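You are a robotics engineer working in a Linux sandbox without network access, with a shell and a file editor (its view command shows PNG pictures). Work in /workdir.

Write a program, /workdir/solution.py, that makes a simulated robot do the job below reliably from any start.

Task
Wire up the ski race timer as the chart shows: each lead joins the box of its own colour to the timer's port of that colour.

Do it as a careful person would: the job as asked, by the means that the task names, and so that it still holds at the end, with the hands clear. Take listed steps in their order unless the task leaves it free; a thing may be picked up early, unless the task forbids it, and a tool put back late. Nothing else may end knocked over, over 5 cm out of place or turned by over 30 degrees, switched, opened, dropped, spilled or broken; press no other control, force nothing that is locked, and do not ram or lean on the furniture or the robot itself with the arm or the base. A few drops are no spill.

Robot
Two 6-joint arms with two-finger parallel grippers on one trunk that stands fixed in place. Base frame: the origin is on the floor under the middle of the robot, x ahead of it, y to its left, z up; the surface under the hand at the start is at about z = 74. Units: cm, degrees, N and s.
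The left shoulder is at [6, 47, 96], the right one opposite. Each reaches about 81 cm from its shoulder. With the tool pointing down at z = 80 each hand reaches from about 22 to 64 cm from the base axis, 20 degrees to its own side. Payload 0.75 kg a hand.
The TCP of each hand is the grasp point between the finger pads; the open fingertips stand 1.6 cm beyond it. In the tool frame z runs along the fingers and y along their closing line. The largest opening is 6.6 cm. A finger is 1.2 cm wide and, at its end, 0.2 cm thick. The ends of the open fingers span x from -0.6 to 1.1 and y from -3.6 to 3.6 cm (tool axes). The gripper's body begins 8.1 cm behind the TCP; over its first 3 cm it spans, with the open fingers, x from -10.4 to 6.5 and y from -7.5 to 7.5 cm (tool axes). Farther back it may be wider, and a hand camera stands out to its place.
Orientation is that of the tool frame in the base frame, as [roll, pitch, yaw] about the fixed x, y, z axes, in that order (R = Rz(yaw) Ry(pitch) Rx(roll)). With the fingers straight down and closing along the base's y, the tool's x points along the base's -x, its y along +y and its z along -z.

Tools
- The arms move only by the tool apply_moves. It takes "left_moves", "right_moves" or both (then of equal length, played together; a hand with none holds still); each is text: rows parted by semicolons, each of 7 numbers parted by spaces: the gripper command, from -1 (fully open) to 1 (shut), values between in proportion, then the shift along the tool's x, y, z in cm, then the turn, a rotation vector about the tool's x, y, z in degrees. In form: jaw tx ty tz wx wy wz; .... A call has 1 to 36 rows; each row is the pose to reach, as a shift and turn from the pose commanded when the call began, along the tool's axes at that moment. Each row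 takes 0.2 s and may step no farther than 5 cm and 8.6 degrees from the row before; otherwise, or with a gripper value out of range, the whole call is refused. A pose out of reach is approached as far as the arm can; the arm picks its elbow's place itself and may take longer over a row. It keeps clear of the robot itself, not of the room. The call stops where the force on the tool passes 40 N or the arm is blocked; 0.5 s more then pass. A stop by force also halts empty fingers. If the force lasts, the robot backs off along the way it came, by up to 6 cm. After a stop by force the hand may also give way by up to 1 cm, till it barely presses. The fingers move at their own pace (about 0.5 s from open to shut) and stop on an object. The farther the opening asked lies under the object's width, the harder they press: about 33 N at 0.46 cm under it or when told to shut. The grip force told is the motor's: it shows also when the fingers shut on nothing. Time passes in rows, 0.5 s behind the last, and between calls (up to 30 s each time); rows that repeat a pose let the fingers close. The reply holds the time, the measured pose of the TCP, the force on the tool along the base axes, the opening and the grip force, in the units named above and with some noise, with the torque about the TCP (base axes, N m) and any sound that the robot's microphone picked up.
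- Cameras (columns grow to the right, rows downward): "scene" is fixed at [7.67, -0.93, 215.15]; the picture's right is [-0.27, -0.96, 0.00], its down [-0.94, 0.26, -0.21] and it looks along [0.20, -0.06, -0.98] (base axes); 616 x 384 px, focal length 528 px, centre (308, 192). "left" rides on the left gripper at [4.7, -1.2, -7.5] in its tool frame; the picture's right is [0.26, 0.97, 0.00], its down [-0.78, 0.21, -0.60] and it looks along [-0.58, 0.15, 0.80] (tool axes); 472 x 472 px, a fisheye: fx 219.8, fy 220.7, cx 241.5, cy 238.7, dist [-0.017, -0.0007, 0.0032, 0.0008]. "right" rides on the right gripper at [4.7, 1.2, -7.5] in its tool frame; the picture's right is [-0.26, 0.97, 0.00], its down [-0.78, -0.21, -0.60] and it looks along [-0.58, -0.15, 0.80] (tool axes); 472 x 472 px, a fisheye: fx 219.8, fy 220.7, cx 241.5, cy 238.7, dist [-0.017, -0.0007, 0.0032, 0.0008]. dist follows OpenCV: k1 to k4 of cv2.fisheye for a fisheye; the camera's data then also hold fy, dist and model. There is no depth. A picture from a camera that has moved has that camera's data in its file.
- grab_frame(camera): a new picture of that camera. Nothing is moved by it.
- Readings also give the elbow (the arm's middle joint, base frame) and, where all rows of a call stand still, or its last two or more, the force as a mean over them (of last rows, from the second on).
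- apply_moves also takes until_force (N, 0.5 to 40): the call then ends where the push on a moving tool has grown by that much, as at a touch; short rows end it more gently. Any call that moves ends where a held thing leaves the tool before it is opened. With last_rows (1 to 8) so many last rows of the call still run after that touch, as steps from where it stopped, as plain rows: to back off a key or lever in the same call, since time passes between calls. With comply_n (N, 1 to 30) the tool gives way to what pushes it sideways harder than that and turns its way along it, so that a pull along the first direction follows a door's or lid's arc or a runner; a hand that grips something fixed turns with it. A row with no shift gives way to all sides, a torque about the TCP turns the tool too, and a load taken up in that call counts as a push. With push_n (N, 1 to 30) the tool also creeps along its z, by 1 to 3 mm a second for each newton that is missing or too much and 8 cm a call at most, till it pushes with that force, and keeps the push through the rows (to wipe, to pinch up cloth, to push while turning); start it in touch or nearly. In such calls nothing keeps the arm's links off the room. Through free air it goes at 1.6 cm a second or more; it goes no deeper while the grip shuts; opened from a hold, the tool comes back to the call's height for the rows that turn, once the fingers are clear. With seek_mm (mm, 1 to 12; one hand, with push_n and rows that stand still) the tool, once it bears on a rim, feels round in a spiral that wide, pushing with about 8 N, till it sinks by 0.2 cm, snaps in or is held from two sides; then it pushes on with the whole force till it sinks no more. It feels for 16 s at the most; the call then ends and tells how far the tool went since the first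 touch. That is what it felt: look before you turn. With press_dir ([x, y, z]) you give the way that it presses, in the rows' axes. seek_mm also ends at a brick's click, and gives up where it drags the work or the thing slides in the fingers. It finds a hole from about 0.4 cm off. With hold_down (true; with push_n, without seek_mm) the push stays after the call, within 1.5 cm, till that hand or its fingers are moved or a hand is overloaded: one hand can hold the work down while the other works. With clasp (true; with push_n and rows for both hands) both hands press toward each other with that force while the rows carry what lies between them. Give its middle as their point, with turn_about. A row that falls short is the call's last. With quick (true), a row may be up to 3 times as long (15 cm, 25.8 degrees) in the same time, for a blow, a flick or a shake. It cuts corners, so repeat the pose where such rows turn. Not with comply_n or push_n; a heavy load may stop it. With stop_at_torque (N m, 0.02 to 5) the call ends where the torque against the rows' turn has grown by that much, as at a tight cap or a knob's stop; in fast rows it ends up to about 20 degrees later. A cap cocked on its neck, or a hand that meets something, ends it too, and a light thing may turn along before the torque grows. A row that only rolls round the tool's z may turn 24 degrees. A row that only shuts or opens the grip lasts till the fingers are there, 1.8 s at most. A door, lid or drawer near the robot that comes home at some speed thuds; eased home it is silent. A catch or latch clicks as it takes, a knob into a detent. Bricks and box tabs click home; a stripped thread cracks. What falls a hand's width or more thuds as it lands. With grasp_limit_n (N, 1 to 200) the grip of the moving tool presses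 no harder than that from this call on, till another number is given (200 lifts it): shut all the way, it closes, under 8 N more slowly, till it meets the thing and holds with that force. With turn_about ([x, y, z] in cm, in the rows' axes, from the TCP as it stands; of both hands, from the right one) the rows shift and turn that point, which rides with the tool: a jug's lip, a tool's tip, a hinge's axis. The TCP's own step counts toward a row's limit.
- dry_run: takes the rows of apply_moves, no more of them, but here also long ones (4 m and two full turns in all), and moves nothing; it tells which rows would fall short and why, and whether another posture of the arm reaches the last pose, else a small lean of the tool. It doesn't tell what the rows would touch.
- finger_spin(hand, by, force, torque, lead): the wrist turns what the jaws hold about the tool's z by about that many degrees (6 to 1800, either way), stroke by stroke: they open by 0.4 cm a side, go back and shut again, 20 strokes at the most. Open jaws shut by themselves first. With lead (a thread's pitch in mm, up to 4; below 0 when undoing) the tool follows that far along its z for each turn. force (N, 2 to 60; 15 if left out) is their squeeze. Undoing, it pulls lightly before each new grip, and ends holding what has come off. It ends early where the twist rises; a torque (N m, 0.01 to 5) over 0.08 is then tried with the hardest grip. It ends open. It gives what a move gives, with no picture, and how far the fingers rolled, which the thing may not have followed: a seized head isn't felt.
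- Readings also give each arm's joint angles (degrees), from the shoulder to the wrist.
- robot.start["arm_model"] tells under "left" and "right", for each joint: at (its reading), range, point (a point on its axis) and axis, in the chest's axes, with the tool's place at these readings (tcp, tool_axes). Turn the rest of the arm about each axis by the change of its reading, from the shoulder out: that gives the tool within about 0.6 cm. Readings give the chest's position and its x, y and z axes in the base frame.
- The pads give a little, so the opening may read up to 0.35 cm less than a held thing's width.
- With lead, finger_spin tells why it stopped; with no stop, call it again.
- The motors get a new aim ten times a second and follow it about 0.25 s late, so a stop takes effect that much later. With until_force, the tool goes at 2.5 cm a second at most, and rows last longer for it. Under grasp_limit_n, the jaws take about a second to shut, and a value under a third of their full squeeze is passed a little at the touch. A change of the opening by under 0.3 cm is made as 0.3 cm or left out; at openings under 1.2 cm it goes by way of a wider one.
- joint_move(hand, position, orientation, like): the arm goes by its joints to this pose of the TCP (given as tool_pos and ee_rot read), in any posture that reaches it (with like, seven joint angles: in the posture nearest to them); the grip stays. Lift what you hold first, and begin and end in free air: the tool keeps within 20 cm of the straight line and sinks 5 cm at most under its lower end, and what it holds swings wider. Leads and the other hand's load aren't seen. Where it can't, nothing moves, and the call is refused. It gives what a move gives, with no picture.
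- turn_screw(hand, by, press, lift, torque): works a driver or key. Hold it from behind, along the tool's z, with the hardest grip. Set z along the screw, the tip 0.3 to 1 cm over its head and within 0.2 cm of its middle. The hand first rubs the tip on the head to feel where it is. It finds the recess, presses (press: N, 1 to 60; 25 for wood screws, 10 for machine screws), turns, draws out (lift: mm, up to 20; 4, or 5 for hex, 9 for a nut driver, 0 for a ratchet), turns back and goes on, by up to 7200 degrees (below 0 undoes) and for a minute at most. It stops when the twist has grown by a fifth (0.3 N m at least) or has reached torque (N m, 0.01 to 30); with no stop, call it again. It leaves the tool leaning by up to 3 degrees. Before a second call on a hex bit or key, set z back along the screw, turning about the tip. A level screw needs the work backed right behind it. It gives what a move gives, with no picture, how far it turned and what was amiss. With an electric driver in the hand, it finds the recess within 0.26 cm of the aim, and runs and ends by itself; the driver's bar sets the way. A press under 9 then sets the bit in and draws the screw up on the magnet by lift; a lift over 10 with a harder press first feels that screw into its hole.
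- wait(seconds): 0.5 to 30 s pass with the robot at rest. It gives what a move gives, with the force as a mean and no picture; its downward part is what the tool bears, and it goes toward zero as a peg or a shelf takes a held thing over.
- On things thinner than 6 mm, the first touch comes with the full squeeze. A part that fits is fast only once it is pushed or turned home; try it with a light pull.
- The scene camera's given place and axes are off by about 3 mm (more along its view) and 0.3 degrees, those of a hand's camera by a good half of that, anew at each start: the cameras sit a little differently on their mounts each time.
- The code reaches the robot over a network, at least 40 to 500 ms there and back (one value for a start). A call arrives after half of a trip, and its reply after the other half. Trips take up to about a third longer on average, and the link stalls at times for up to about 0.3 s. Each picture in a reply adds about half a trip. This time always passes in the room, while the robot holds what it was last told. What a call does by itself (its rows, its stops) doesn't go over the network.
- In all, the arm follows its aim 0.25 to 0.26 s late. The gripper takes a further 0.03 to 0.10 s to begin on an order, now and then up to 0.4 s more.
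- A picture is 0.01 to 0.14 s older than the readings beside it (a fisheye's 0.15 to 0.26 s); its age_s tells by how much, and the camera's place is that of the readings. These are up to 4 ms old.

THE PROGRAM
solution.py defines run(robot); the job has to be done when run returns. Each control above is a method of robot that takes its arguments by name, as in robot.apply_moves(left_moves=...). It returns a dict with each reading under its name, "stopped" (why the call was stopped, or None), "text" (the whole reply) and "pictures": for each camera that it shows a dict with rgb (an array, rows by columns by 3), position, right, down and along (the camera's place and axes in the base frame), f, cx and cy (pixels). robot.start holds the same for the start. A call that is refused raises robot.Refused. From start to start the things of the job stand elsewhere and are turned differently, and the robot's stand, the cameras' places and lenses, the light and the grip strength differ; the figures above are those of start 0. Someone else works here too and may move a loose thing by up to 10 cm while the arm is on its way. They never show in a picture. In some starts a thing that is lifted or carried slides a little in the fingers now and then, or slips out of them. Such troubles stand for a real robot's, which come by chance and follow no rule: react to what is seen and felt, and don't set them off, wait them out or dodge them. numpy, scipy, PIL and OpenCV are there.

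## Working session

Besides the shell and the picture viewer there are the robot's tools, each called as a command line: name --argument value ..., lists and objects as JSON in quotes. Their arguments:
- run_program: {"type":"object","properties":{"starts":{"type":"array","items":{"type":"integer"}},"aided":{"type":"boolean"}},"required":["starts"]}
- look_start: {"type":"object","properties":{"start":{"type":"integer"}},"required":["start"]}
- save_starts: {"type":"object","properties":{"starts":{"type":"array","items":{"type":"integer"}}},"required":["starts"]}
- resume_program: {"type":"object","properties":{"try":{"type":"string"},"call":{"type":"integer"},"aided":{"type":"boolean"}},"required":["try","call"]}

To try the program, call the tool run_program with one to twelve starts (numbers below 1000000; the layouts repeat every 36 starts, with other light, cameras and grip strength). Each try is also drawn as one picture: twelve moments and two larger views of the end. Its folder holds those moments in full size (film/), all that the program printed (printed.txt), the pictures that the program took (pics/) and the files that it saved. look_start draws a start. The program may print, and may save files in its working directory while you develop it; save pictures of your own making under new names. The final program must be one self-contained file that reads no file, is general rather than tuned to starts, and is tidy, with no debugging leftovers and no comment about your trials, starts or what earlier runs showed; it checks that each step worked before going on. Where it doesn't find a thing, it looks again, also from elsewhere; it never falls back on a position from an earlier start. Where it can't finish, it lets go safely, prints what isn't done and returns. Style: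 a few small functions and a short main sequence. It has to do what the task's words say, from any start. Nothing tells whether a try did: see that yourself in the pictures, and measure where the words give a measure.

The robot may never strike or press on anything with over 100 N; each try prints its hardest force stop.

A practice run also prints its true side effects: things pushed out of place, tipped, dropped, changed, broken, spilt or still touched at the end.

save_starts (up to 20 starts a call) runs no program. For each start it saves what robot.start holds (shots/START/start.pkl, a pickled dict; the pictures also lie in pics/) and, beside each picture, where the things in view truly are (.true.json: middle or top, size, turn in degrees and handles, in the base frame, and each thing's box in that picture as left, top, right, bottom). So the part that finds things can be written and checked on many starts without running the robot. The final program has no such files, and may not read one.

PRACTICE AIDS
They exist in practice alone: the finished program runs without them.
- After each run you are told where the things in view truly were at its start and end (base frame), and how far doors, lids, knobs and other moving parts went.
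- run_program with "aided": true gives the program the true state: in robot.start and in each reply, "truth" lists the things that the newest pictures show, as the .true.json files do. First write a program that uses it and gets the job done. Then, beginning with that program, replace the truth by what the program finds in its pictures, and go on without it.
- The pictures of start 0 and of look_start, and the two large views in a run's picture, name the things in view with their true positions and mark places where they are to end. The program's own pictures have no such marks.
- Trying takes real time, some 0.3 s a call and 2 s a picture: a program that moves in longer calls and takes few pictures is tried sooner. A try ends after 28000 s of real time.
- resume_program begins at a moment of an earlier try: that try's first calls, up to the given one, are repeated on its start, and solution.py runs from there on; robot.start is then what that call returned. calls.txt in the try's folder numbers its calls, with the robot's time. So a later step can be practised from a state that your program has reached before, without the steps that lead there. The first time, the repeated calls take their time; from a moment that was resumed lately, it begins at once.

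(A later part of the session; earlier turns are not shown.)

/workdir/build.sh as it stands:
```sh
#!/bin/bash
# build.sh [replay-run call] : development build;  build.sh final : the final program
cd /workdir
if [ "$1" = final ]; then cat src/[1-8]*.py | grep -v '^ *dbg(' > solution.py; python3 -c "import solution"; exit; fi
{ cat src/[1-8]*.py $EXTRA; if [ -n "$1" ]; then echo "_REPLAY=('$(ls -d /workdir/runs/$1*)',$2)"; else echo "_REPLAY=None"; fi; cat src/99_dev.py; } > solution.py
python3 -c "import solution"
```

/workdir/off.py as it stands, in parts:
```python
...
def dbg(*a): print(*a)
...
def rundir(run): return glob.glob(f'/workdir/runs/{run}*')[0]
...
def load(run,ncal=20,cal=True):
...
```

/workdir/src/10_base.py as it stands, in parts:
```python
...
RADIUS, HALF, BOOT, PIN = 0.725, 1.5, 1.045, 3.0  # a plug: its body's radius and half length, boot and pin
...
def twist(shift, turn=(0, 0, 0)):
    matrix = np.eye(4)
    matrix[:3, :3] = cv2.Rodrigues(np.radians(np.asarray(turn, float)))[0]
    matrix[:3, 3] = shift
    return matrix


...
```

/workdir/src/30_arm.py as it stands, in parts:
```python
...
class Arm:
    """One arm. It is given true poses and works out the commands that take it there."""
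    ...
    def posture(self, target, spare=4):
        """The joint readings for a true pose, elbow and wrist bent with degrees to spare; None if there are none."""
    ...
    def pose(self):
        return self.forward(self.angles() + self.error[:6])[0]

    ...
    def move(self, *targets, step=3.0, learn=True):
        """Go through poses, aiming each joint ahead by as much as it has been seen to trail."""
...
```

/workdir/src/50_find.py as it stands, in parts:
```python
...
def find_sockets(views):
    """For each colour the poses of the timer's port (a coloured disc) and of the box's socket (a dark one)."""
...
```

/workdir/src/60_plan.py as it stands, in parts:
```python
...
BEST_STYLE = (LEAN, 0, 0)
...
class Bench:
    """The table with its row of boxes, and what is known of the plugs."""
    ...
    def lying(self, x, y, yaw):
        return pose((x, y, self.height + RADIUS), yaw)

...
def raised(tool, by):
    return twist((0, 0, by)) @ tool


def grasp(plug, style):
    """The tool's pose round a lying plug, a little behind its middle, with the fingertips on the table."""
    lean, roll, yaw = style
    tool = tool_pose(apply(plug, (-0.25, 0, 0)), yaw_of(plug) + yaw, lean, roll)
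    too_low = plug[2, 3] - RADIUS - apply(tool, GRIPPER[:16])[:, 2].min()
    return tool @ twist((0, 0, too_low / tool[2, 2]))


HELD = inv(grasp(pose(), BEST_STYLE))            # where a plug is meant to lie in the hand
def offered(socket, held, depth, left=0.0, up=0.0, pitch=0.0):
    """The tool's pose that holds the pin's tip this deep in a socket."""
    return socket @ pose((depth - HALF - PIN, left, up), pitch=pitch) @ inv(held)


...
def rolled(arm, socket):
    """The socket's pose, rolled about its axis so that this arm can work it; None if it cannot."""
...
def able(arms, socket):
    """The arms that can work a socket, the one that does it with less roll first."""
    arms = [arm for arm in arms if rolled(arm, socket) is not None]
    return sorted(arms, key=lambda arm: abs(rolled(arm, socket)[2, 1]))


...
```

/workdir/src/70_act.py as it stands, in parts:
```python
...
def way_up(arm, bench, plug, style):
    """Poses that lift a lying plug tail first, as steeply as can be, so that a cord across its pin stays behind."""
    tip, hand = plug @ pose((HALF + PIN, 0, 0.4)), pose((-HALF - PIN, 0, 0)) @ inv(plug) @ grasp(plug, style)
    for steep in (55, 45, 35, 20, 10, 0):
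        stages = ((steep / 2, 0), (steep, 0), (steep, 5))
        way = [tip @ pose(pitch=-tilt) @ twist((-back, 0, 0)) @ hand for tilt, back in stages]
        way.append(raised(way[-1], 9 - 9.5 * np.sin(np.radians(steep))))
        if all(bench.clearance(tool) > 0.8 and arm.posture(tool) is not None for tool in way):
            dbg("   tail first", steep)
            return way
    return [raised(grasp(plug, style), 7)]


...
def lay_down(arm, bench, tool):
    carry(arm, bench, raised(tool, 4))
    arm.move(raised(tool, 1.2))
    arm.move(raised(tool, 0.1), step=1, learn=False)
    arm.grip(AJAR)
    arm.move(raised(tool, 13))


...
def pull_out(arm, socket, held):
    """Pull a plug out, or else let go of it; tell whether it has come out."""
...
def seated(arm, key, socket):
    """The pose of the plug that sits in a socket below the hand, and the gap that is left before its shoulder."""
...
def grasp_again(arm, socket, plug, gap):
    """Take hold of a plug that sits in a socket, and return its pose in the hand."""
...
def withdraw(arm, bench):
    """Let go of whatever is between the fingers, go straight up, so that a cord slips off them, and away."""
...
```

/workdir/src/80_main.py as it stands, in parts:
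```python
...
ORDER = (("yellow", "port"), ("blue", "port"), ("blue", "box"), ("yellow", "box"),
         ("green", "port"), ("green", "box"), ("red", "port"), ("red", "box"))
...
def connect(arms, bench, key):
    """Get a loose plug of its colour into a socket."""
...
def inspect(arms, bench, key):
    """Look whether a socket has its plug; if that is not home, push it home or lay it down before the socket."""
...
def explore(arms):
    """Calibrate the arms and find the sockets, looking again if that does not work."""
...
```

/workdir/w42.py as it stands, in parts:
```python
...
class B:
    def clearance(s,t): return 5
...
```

View /workdir/v/a.png

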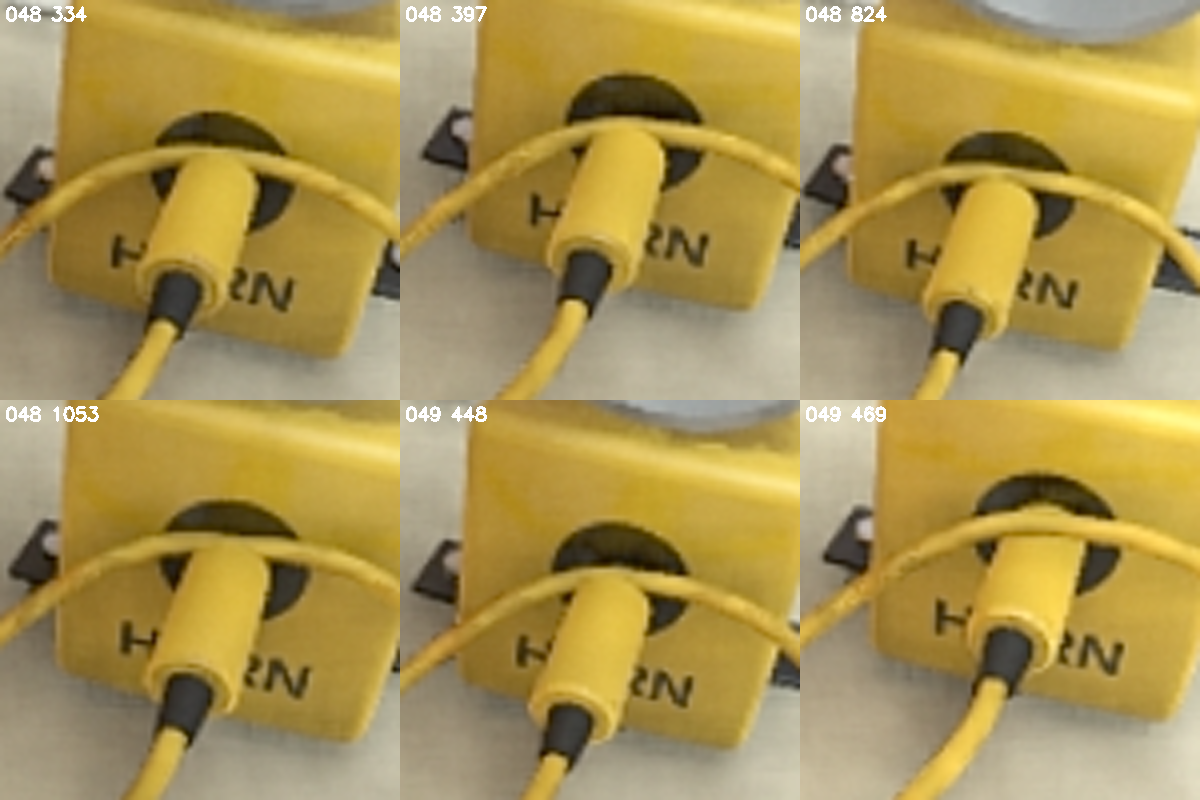

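```bash
cd /workdir && cat > exp14.py <<'E'

def run(robot):
    arms = [Arm(robot, "left"), Arm(robot, "right")]
    bench = explore(arms)
    bench.filled = {key: True for key in ORDER[:3]}
    key = ORDER[3]
    arm = able(arms, bench.sockets[key])[0]
    socket = rolled(arm, bench.sockets[key])
    over, spot = offered(socket, HELD, PIN) @ twist((0, 0, -7)), bench.lying(bench.front - 15, socket[1, 3], 0)
    arm.move(raised(over, 6), over)
    out = pull_out(arm, socket, grasp_again(arm, socket, *seated(arm, key, socket)))
    print("pulled out", out)
    if not out:
        return
    bench.pulled.append(key)
    lay_down(arm, bench, grasp(spot, BEST_STYLE))
    withdraw(arm, bench)
    for _ in range(3):
        connect(arms, bench, key)
        inspect(arms, bench, key)
        print("inspected", bench.filled.get(key), bench.pulled)
        if bench.filled.get(key):
            break
E
EXTRA=exp14.py ./build.sh
```

```text
(no output)
```

resume_program --try "048_start87" --call 356

```text
start 87: the program ran to its end; ended at 885 s after 114 calls; force stops 0; side effects: none; picture: runs/050_start87/film.png
truly, at the start (base frame, cm): green lead middle [48.3, -35.4, 74.3]; green jack plug middle [43.7, -19.8, 74.8], turned 22.0 degrees; green jack plug middle [48.2, -18.1, 74.7], turned 21.0 degrees; red lead middle [41.1, 16.9, 74.3]; red jack plug middle [40.4, -0.2, 74.7], turned -174.0 degrees; red jack plug middle [45.2, 0.3, 74.7], turned 6.0 degrees; yellow lead middle [37.3, -26.8, 74.3]; yellow jack plug middle [38.4, -10.5, 74.7], turned -180.0 degrees; yellow jack plug middle [43.1, -10.5, 74.7], turned -180.0 degrees; blue lead middle [29.2, 8.2, 74.3]; blue jack plug middle [29.3, -8.9, 74.7], turned 8.0 degrees; blue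 jack plug middle [34.0, -8.2, 74.7], turned -172.0 degrees
truly, at the end (base frame, cm): green lead middle [21.9, -6.3, 67.3]; green jack plug middle [35.3, -10.3, 74.8], turned -96.0 degrees; green jack plug middle [31.1, 6.4, 74.8], turned -62.0 degrees; red lead middle [42.9, 17.3, 74.3]; red jack plug middle [40.4, 0.5, 74.8], turned -178.0 degrees; red jack plug middle [45.2, 0.7, 74.8], turned 168.0 degrees; yellow lead middle [48.0, 6.6, 76.9]; yellow jack plug middle [53.5, -12.6, 78.5], turned 89.0 degrees; yellow jack plug middle [53.5, 11.5, 78.5], turned 90.0 degrees; blue lead middle [40.9, -32.6, 75.7]; blue jack plug middle [53.5, -17.8, 78.5], turned 91.0 degrees; blue jack plug middle [53.5, -47.0, 78.5], turned 90.0 degrees
pulled out True
inspected True [('yellow', 'box')]
```

```bash
cd /workdir; cut -c1-150 runs/050_start87/dbg.txt | grep -v -e '^cal' -e near -e descend -e touch -e trail | tail -60
```

```text
quality 0.5909090909090909
  seated 46 0.45 2.17 [-2.33 -0.    0.  ] [ 0.   -0.06  0.01]
   pull 52 8 [ 2.11 -0.03  0.  ] [ 0.09 -0.07 -0.34] [12.0, -0.3, 0.8] 1.32 None
   pull 53 12 [ 2.04 -0.01 -0.02] [ 0.17 -0.07 -0.29] [15.8, 0.0, 0.7] 1.32 None
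   pull 54 16 [ 1.84 -0.06 -0.03] [ 0.18  0.03 -0.29] [17.0, -0.3, 2.3] 1.32 None
   pull 55 20 [ 1.39 -0.06 -0.14] [ 0.27  0.23 -0.14] [20.6, -0.1, 3.3] 1.32 None
   pull 56 24 [-2.22 -2.11 -2.  ] [ 0.99  2.81 -2.52] [-0.7, 0.8, -0.4] 1.35 pop
## ('yellow', 'box') 73 [(1.04, 39.1, 10.6, -10), (0.31, 53.5, -12.6, 0), (0.24, 34.9, 11.6, 170), (0.22, 44.1, 1.4, -120)] ['left']
  plan left yellow [39.1 10.6] (30, 0, 0) None 
  close look 75 1.31 0.54 [39.1  10.6  74.92] [39.22 10.68 75.02] -10 -8 pitch 5.2
   down [0.1  0.04 0.13] [-5.0, 5.9, 4.3]
   relaxed [ 0.09 -0.01  0.14] [0.8, 0.2, -0.7]
   width 1.35 82
   tail first 20
  unhook 83 -1.0 [True, True, True, False, True]
  measure 88 0.37 held [-0.01 -0.08  0.31] [ -0.05 -10.4   -0.57] socket [ 0.   -0.06  0.03] q [ 49.7   34.24  89.84 -19.55  45.99  61.1 ]
   sweep 97 0.15 [0.89 0.04 0.11] [-3.8, 0.7, 0.3]
   push 98 8 [ 1.3  -0.05  0.04] [ 0.01 -0.16 -0.47] [-11.6, 4.7, -0.3] 1.32 None
   push 99 12 [ 1.9  -0.01  0.11] [-0.18 -0.26  0.06] [-12.2, 1.8, 0.8] 1.32 None
   push 100 13 [ 2.11 -0.04 -0.01] [0.01 0.14 0.02] [-21.6, 6.3, 2.4] 1.32 None
   push 101 17 [2.73 0.03 0.11] [-0.18 -0.27 -0.05] [-20.2, 4.5, -0.4] 1.32 None
   push 102 18 [3.13 0.02 0.03] [-0.18  0.03  0.04] [-20.2, 0.6, 1.6] 1.32 snap
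   push 103 22 [ 3.16  0.   -0.03] [ 0.19  0.43 -0.13] [-31.3, 3.8, 5.1] 1.32 None
  seated 108 0.44 3.07 [-1.43 -0.    0.  ] [ 0.   -0.05  0.05]
  seated 112 0.37 3.06 [-1.44  0.01  0.  ] [-0.   -0.05 -0.08]
real time 298 calls 114
```

```bash
cd /workdir && cat > exp15.py <<'E'

def run(robot):
    arms = [Arm(robot, "left"), Arm(robot, "right")]
    bench = explore(arms)
    bench.filled = {key: True for key in ORDER[:3]}
    key = ORDER[3]
    for _ in range(3):
        connect(arms, bench, key)
        inspect(arms, bench, key)
        print("inspected", bench.filled.get(key), bench.pulled)
        if bench.filled.get(key):
            break
E
EXTRA=exp15.py ./build.sh
```

```text
(no output)
```

resume_program --try "048_start87" --call 247

```text
start 87: the program ran to its end; ended at 719 s after 138 calls; force stops 19, the hardest at 40 N; side effects: none; picture: runs/051_start87/film.png
truly, at the start (base frame, cm): green lead middle [48.3, -35.4, 74.3]; green jack plug middle [43.7, -19.8, 74.8], turned 22.0 degrees; green jack plug middle [48.2, -18.1, 74.7], turned 21.0 degrees; red lead middle [41.1, 16.9, 74.3]; red jack plug middle [40.4, -0.2, 74.7], turned -174.0 degrees; red jack plug middle [45.2, 0.3, 74.7], turned 6.0 degrees; yellow lead middle [37.3, -26.8, 74.3]; yellow jack plug middle [38.4, -10.5, 74.7], turned -180.0 degrees; yellow jack plug middle [43.1, -10.5, 74.7], turned -180.0 degrees; blue lead middle [29.2, 8.2, 74.3]; blue jack plug middle [29.3, -8.9, 74.7], turned 8.0 degrees; blue jack plug middle [34.0, -8.2, 74.7], turned -172.0 degrees
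truly, at the end (base frame, cm): green lead middle [21.9, -6.3, 67.3]; green jack plug middle [35.3, -10.1, 74.8], turned -95.0 degrees; green jack plug middle [31.0, 6.4, 74.8], turned -62.0 degrees; red lead middle [41.4, 16.9, 74.3]; red jack plug middle [40.4, -0.2, 74.7], turned 6.0 degrees; red jack plug middle [45.2, 0.3, 74.7], turned 6.0 degrees; yellow lead middle [47.5, 6.8, 77.8]; yellow jack plug middle [53.5, -12.6, 78.5], turned 88.0 degrees; yellow jack plug middle [53.5, 11.5, 78.5], turned 90.0 degrees; blue lead middle [40.9, -32.6, 75.7]; blue jack plug middle [53.5, -17.8, 78.5], turned 91.0 degrees; blue jack plug middle [53.5, -47.0, 78.5], turned 90.0 degrees
inspected True []
```

```bash
cd /workdir; cut -c1-150 runs/051_start87/dbg.txt | grep -v -e '^cal' -e near -e descend -e touch -e trail | tail -50
```

```text
   width 1.32 64
  measure 67 0.35 held [-0.09 -0.06  0.04] [ 0.02  5.41 -0.49] socket [ 0.    0.02 -0.06] q [ 49.57  33.82  88.83 -19.04  46.64  60.95]
   sweep 76 0.15 [0.51 0.04 0.14] [-2.7, 0.5, -0.2]
   sweep 77 0.08 [0.82 0.04 0.14] [-3.5, 0.1, 0.1]
   push 78 8 [1.23 0.04 0.19] [ 0.34 -0.05 -0.13] [-9.5, 2.8, 0.1] 1.32 None
   push 79 12 [1.77 0.08 0.16] [-0.06 -0.05  0.28] [-10.8, -2.7, -0.2] 1.32 None
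   push 80 13 [2.   0.03 0.08] [0.02 0.05 0.34] [-17.8, 4.2, 2.5] 1.32 None
   push 81 17 [2.46 0.09 0.12] [-0.07  0.05  0.18] [-15.6, 0.7, -0.3] 1.35 None
   push 82 21 [2.77 0.04 0.05] [0.09 0.05 0.29] [-25.7, 2.8, 3.0] 1.32 None
  call 83 apply_moves stopped: stopped in row 8 (left hand): the force on the tool passed its limit at 40 N (the readings are from after the stop); th
   push 83 25 [2.81 0.05 0.02] [0.09 0.45 0.58] [-2.8, 2.0, 4.4] 1.32 None
  call 84 apply_moves stopped: stopped in row 9 (left hand): the force on the tool passed its limit at 40 N (the readings are from after the stop); th
   push 84 29 [2.81 0.07 0.01] [0.26 0.25 0.5 ] [-2.8, 2.4, 5.9] 1.32 None
  call 85 apply_moves stopped: stopped in row 7 (left hand): the force on the tool passed its limit at 40 N (the readings are from after the stop); th
   push 85 33 [ 2.77  0.06 -0.01] [0.42 0.35 0.42] [-3.2, 1.6, 5.1] 1.32 None
   push 86 37 [3.05 0.07 0.03] [-0.31  0.05  0.8 ] [-31.4, 0.4, 4.7] 1.32 snap
  call 87 apply_moves stopped: stopped in row 3 (left hand): the force on the tool passed its limit at 40 N (the readings are from after the stop); th
   push 87 38 [3.03 0.04 0.04] [0.17 0.15 0.24] [-3.1, 2.1, 3.4] 1.32 None
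  seated 92 0.36 2.62 [-1.88 -0.01  0.  ] [ 0.   -0.1   0.01]
   push 98 8 [ 2.66 -0.08 -0.  ] [0.   0.1  0.11] [-14.1, 2.6, 6.7] 1.32 None
   push 99 12 [ 2.78 -0.06  0.  ] [ 0.09  0.1  -0.14] [-18.4, 4.6, 1.6] 1.32 None
   push 100 16 [ 2.8  -0.07 -0.04] [ 0.09  0.4  -0.05] [-24.1, 6.8, 2.4] 1.32 None
   push 101 20 [ 2.83 -0.09 -0.03] [-0.17  0.3   0.31] [-26.8, 1.1, 6.7] 1.32 None
   push 102 24 [ 2.84 -0.07 -0.06] [0.  0.4 0.2] [-32.6, 2.6, 4.8] 1.32 None
  call 103 apply_moves stopped: stopped in row 9 (left hand): the force on the tool passed its limit at 40 N (the readings are from after the stop); t
   push 103 28 [ 2.77 -0.06 -0.04] [0.09 0.4  0.35] [-7.6, 4.1, 5.6] 1.32 None
  call 104 apply_moves stopped: stopped in row 5 (left hand): the force on the tool passed its limit at 40 N (the readings are from after the stop); t
   push 104 32 [ 2.71 -0.05 -0.09] [0.26 0.5  0.25] [-5.1, 3.8, 4.9] 1.32 None
   push 105 36 [ 2.96 -0.06 -0.03] [-0.17  0.1   0.41] [-31.7, -1.5, 3.6] 1.32 None
  call 106 apply_moves stopped: stopped in row 8 (left hand): the force on the tool passed its limit at 40 N (the readings are from after the stop); t
   push 106 37 [ 3.03 -0.06  0.01] [-0.18  0.4   0.4 ] [-5.5, 3.9, 2.5] 1.32 None
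   push 107 41 [ 3.12 -0.05 -0.05] [-0.09  0.3   0.35] [-32.7, 1.1, 4.5] 1.32 None
  seated 112 0.42 2.68 [-1.82 -0.    0.  ] [-0.   -0.   -0.01]
   push 118 8 [ 2.67 -0.    0.05] [ 0.17  0.2  -0.01] [-13.3, 1.1, 2.5] 1.32 None
   push 119 12 [2.69 0.01 0.03] [-0.    0.2   0.19] [-18.1, 2.6, 7.3] 1.32 None
   push 120 16 [2.7  0.01 0.02] [-0.    0.2   0.19] [-25.5, 4.2, 7.1] 1.32 None
   push 121 20 [ 2.75 -0.   -0.01] [0.09 0.3  0.34] [-26.4, 0.8, 6.9] 1.32 None
   push 122 24 [ 2.77 -0.02 -0.01] [0.09 0.3  0.24] [-31.0, 0.1, 6.4] 1.32 None
  call 123 apply_moves stopped: stopped in row 8 (left hand): the force on the tool passed its limit at 40 N (the readings are from after the stop); t
   push 123 28 [ 2.77 -0.    0.03] [0.17 0.2  0.29] [-3.8, 3.7, 2.8] 1.32 None
  call 124 apply_moves stopped: stopped in row 9 (left hand): the force on the tool passed its limit at 40 N (the readings are from after the stop); t
   push 124 32 [ 2.8  -0.01  0.02] [0.09 0.4  0.23] [-4.8, 4.7, 3.2] 1.32 None
   push 125 36 [3.02 0.03 0.05] [-0.09 -0.    0.24] [-33.1, 1.0, 5.0] 1.35 None
  call 126 apply_moves stopped: stopped in row 8 (left hand): the force on the tool passed its limit at 40 N (the readings are from after the stop); t
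   push 126 37 [2.98 0.03 0.05] [0.17 0.3  0.08] [-3.1, 3.2, 3.5] 1.32 None
  call 127 apply_moves stopped: stopped in row 9 (left hand): the force on the tool passed its limit at 40 N (the readings are from after the stop); t
   push 127 41 [2.99 0.04 0.04] [0.35 0.3  0.18] [-5.0, 4.3, 4.0] 1.32 None
  seated 132 0.34 3.01 [-1.49  0.    0.  ] [-0.   -0.05 -0.04]
  seated 136 0.39 2.97 [-1.53 -0.    0.  ] [ 0.   -0.05  0.02]
real time 317 calls 138
```

```bash
cd /workdir && cut -c1-200 runs/051_start87/dbg.txt | head -14; cat > w44.py <<'E'
from off import *
arms,views,lg=load('051_start87');bench=Bench(find_sockets(views[:20]));bench.filled={k:True for k in ORDER[:3]}
import re
line=[l for l in open(rundir('051_start87')+'/dbg.txt') if 'close look' in l][-1];nums=[float(x) for x in re.findall(r'-?\d+\.?\d*',line)]
plug=bench.lying(nums[6],nums[7],nums[10]);arm=arms[0];style=BEST_STYLE
tip, hand = plug @ pose((HALF + PIN, 0, 0.4)), pose((-HALF - PIN, 0, 0)) @ inv(plug) @ grasp(plug, style)
for steep in(55,45,35,20,10,0):
    way=[tip@pose(pitch=-t)@twist((-b,0,0))@hand for t,b in((steep/2,0),(steep,0),(steep,5))];way.append(raised(way[-1],9-9.5*np.sin(np.radians(steep))))
    print(steep,[''.join('+-'[arm.posture(t,s) is None] for t in way) for s in(4,2,0)],[round(bench.clearance(t),1) for t in way])
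E
python3 w44.py
```

```text
quality 0.6057943925233645
cal [-0.07  0.3  -0.45  0.44 -0.1   0.3   0.06  0.25 -0.06  0.14 -0.05 -0.04] [ 0.84  0.48 -0.41 -3.17  0.32  1.29  0.22 -0.06  0.16 -0.08  0.06  0.04] height 74.01822782474355 {('green', 'port'): [54
## ('yellow', 'box') 54 [(0.83, 35.1, -7.4, 0), (0.47, 24.9, -5.6, 0), (0.33, 22.7, -4.2, 110), (0.33, 25.7, 1.6, 70)] ['left']
  plan left yellow [35.1 -7.4] (30, 0, 0) None 
  close look 56 1.41 0.54 [35.1  -7.4  74.74] [35.28 -7.31 74.72] 0 4 pitch -2.2
   descend 3.5 [0.22 0.28 0.1 ]
   descend 2.4 [ 0.   -0.32  0.13]
   descend 1.7 [0.33 0.15 0.37]
   descend 1.6 [0.26 0.23 0.26]
   down [ 0.02 -0.   -0.11] [-5.5, 14.0, 3.4]
   relaxed [-0.01  0.01 -0.14] [-1.5, 3.0, -0.5]
   width 1.32 64
  measure 67 0.35 held [-0.09 -0.06  0.04] [ 0.02  5.41 -0.49] socket [ 0.    0.02 -0.06] q [ 49.57  33.82  88.83 -19.04  46.64  60.95]
   near -3.5 [-3.4  -0.04  1.69]
quality 0.6057943925233645
None
55 ['----', '----', '----'] [np.float64(8.5), np.float64(2.8), np.float64(5.6), np.float64(5.6)]
45 ['----', '----', '----'] [np.float64(9.6), np.float64(4.6), np.float64(8.2), np.float64(8.2)]
35 ['----', '----', '----'] [np.float64(8.7), np.float64(6.8), np.float64(8.0), np.float64(9.3)]
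20 ['----', '----', '+-+-'] [np.float64(7.6), np.float64(9.1), np.float64(4.4), np.float64(7.7)]
10 ['--++', '+-++', '++++'] [np.float64(6.4), np.float64(7.6), np.float64(2.7), np.float64(6.5)]
0 ['--++', '++++', '++++'] [np.float64(5.0), np.float64(5.0), np.float64(1.6), np.float64(5.0)]
```

```bash
cd /workdir && python3 - <<'E'
p='src/70_act.py'; s=open(p).read()
old=s[s.index("    tip, hand = plug @ pose((HALF + PIN, 0, 0.4))"):s.index('            dbg("   tail first"')]
new='''    hand = pose((-HALF - PIN, 0, 0)) @ inv(plug) @ grasp(plug, style)
    for steep in (55, 45, 35, 20, 0):
        lift, spare = (0.4, 4) if steep else (1.8, 0)
        tip, stages = plug @ pose((HALF + PIN, 0, lift)), ((steep / 2, 0), (steep, 0), (steep, 5))
        way = [tip @ pose(pitch=-tilt) @ twist((-back, 0, 0)) @ hand for tilt, back in stages]
        way.append(raised(way[-1], 9 - 9.5 * np.sin(np.radians(steep))))
        if all(bench.clearance(tool) > 0.8 and arm.posture(tool, spare) is not None for tool in way):
'''
s=s.replace(old,new)
open(p,'w').write(s)
E
EXTRA=exp15.py ./build.sh; sed -n '/^def way_up/,/^def pick/p' src/70_act.py
```

```text
def way_up(arm, bench, plug, style):
    """Poses that lift a lying plug tail first, as steeply as can be, so that a cord across its pin stays behind."""
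    hand = pose((-HALF - PIN, 0, 0)) @ inv(plug) @ grasp(plug, style)
    for steep in (55, 45, 35, 20, 0):
        lift, spare = (0.4, 4) if steep else (1.8, 0)
        tip, stages = plug @ pose((HALF + PIN, 0, lift)), ((steep / 2, 0), (steep, 0), (steep, 5))
        way = [tip @ pose(pitch=-tilt) @ twist((-back, 0, 0)) @ hand for tilt, back in stages]
        way.append(raised(way[-1], 9 - 9.5 * np.sin(np.radians(steep))))
        if all(bench.clearance(tool) > 0.8 and arm.posture(tool, spare) is not None for tool in way):
            dbg("   tail first", steep)
            return way
    return [raised(grasp(plug, style), 7)]


def pick(arm, bench, plug, style, wary):
```

resume_program --try "048_start87" --call 247

```text
start 87: the program ran to its end; ended at 626 s after 92 calls; force stops 1, the hardest at 40 N; side effects: none; picture: runs/052_start87/film.png
truly, at the start (base frame, cm): green lead middle [48.3, -35.4, 74.3]; green jack plug middle [43.7, -19.8, 74.8], turned 22.0 degrees; green jack plug middle [48.2, -18.1, 74.7], turned 21.0 degrees; red lead middle [41.1, 16.9, 74.3]; red jack plug middle [40.4, -0.2, 74.7], turned -174.0 degrees; red jack plug middle [45.2, 0.3, 74.7], turned 6.0 degrees; yellow lead middle [37.3, -26.8, 74.3]; yellow jack plug middle [38.4, -10.5, 74.7], turned -180.0 degrees; yellow jack plug middle [43.1, -10.5, 74.7], turned -180.0 degrees; blue lead middle [29.2, 8.2, 74.3]; blue jack plug middle [29.3, -8.9, 74.7], turned 8.0 degrees; blue jack plug middle [34.0, -8.2, 74.7], turned -172.0 degrees
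truly, at the end (base frame, cm): green lead middle [21.6, -6.4, 67.2]; green jack plug middle [35.3, -10.0, 74.8], turned -94.0 degrees; green jack plug middle [31.4, 4.6, 74.9], turned -77.0 degrees; red lead middle [41.1, 16.9, 74.3]; red jack plug middle [40.4, -0.2, 74.8], turned -174.0 degrees; red jack plug middle [45.2, 0.3, 74.7], turned 6.0 degrees; yellow lead middle [40.6, 0.0, 76.4]; yellow jack plug middle [53.5, -12.6, 78.5], turned 89.0 degrees; yellow jack plug middle [53.5, 11.5, 78.5], turned 90.0 degrees; blue lead middle [40.9, -32.6, 75.7]; blue jack plug middle [53.5, -17.8, 78.5], turned 91.0 degrees; blue jack plug middle [53.5, -47.0, 78.5], turned 90.0 degrees
inspected True []
```

```bash
cd /workdir; cut -c1-150 runs/052_start87/dbg.txt | grep -v -e '^cal' -e near -e descend -e touch -e trail -e stopped | head -40
```

```text
quality 0.6165110745011898
## ('yellow', 'box') 54 [(0.89, 35.1, -7.4, 0), (0.45, 25.1, -5.6, 10), (0.34, 22.9, -4.6, 110), (0.32, 25.7, 1.6, 70)] ['left']
  plan left yellow [35.1 -7.4] (30, 0, 0) None 
  close look 56 1.36 0.54 [35.1  -7.4  74.96] [35.3  -7.29 74.92] 0 3 pitch -2.4
   down [0.07 0.15 0.15] [-3.0, 10.7, 4.7]
   relaxed [0.08 0.18 0.15] [-0.4, 3.5, 0.7]
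   width 1.32 63
   tail first 0
  measure 66 0.4 held [-0.13 -0.08  0.17] [ 0.01  4.77 -0.33] socket [ 0.   -0.02 -0.04] q [ 49.6   34.16  89.75 -19.41  46.44  61.05]
   sweep 75 0.15 [0.98 0.04 0.23] [-4.3, 0.9, -0.7]
   push 76 8 [1.48 0.03 0.16] [ 0.24 -0.45 -0.27] [-7.3, 1.4, 2.3] 1.32 None
   push 77 9 [1.86 0.05 0.12] [-0.25 -0.45  0.28] [-11.5, 3.8, 2.7] 1.32 None
   push 78 13 [2.14 0.03 0.06] [-0.01 -0.15  0.15] [-17.8, 5.8, 1.8] 1.32 None
   push 79 17 [2.71 0.08 0.11] [-0.18 -0.35  0.13] [-14.7, -0.7, -1.0] 1.32 None
   push 80 18 [3.08 0.07 0.05] [-0.26 -0.15  0.27] [-22.7, 3.0, 2.8] 1.32 snap
   push 81 22 [ 3.08  0.08 -0.01] [0.31 0.24 0.27] [-4.8, 3.8, 4.5] 1.32 None
  seated 86 0.41 3.05 [-1.45 -0.    0.  ] [ 0.   -0.1   0.02]
  seated 90 0.4 2.95 [-1.55  0.    0.  ] [-0.   -0.03 -0.07]
real time 180 calls 92
```

```bash
cd /workdir && ./build.sh final && python3 lint.py solution.py; awk 'length>120' solution.py; grep -n dbg solution.py; cp solution.py old/final4.py; rm -rf old/src15; cp -r src old/src15; md5sum solution.py; diff old/final3.py solution.py
```

```text
long calibrate 23
long steps 23
unused def run
0d83d0f64d49e671f8d89791d73d1a5c  solution.py
323c323
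<         onward = solve(jacobian, np.r_[axes[:3, 0], 0, 0, 0]) > 0
---
>         onward = solve(jacobian, np.r_[axes[:3, 0] * forces[0][0], 0, 0, 0]) > 0
894,896c894,897
<     tip, hand = plug @ pose((HALF + PIN, 0, 0.4)), pose((-HALF - PIN, 0, 0)) @ inv(plug) @ grasp(plug, style)
<     for steep in (55, 45, 35, 20):
<         stages = ((steep / 2, 0), (steep, 0), (steep, 5))
---
>     hand = pose((-HALF - PIN, 0, 0)) @ inv(plug) @ grasp(plug, style)
>     for steep in (55, 45, 35, 20, 0):
>         lift, spare = (0.4, 4) if steep else (1.8, 0)
>         tip, stages = plug @ pose((HALF + PIN, 0, lift)), ((steep / 2, 0), (steep, 0), (steep, 5))
899c900
<         if all(bench.clearance(tool) > 0.8 and arm.posture(tool) is not None for tool in way):
---
>         if all(bench.clearance(tool) > 0.8 and arm.posture(tool, spare) is not None for tool in way):
1186c1187
<     for _ in range(4):
---
>     for _ in range(6):
```

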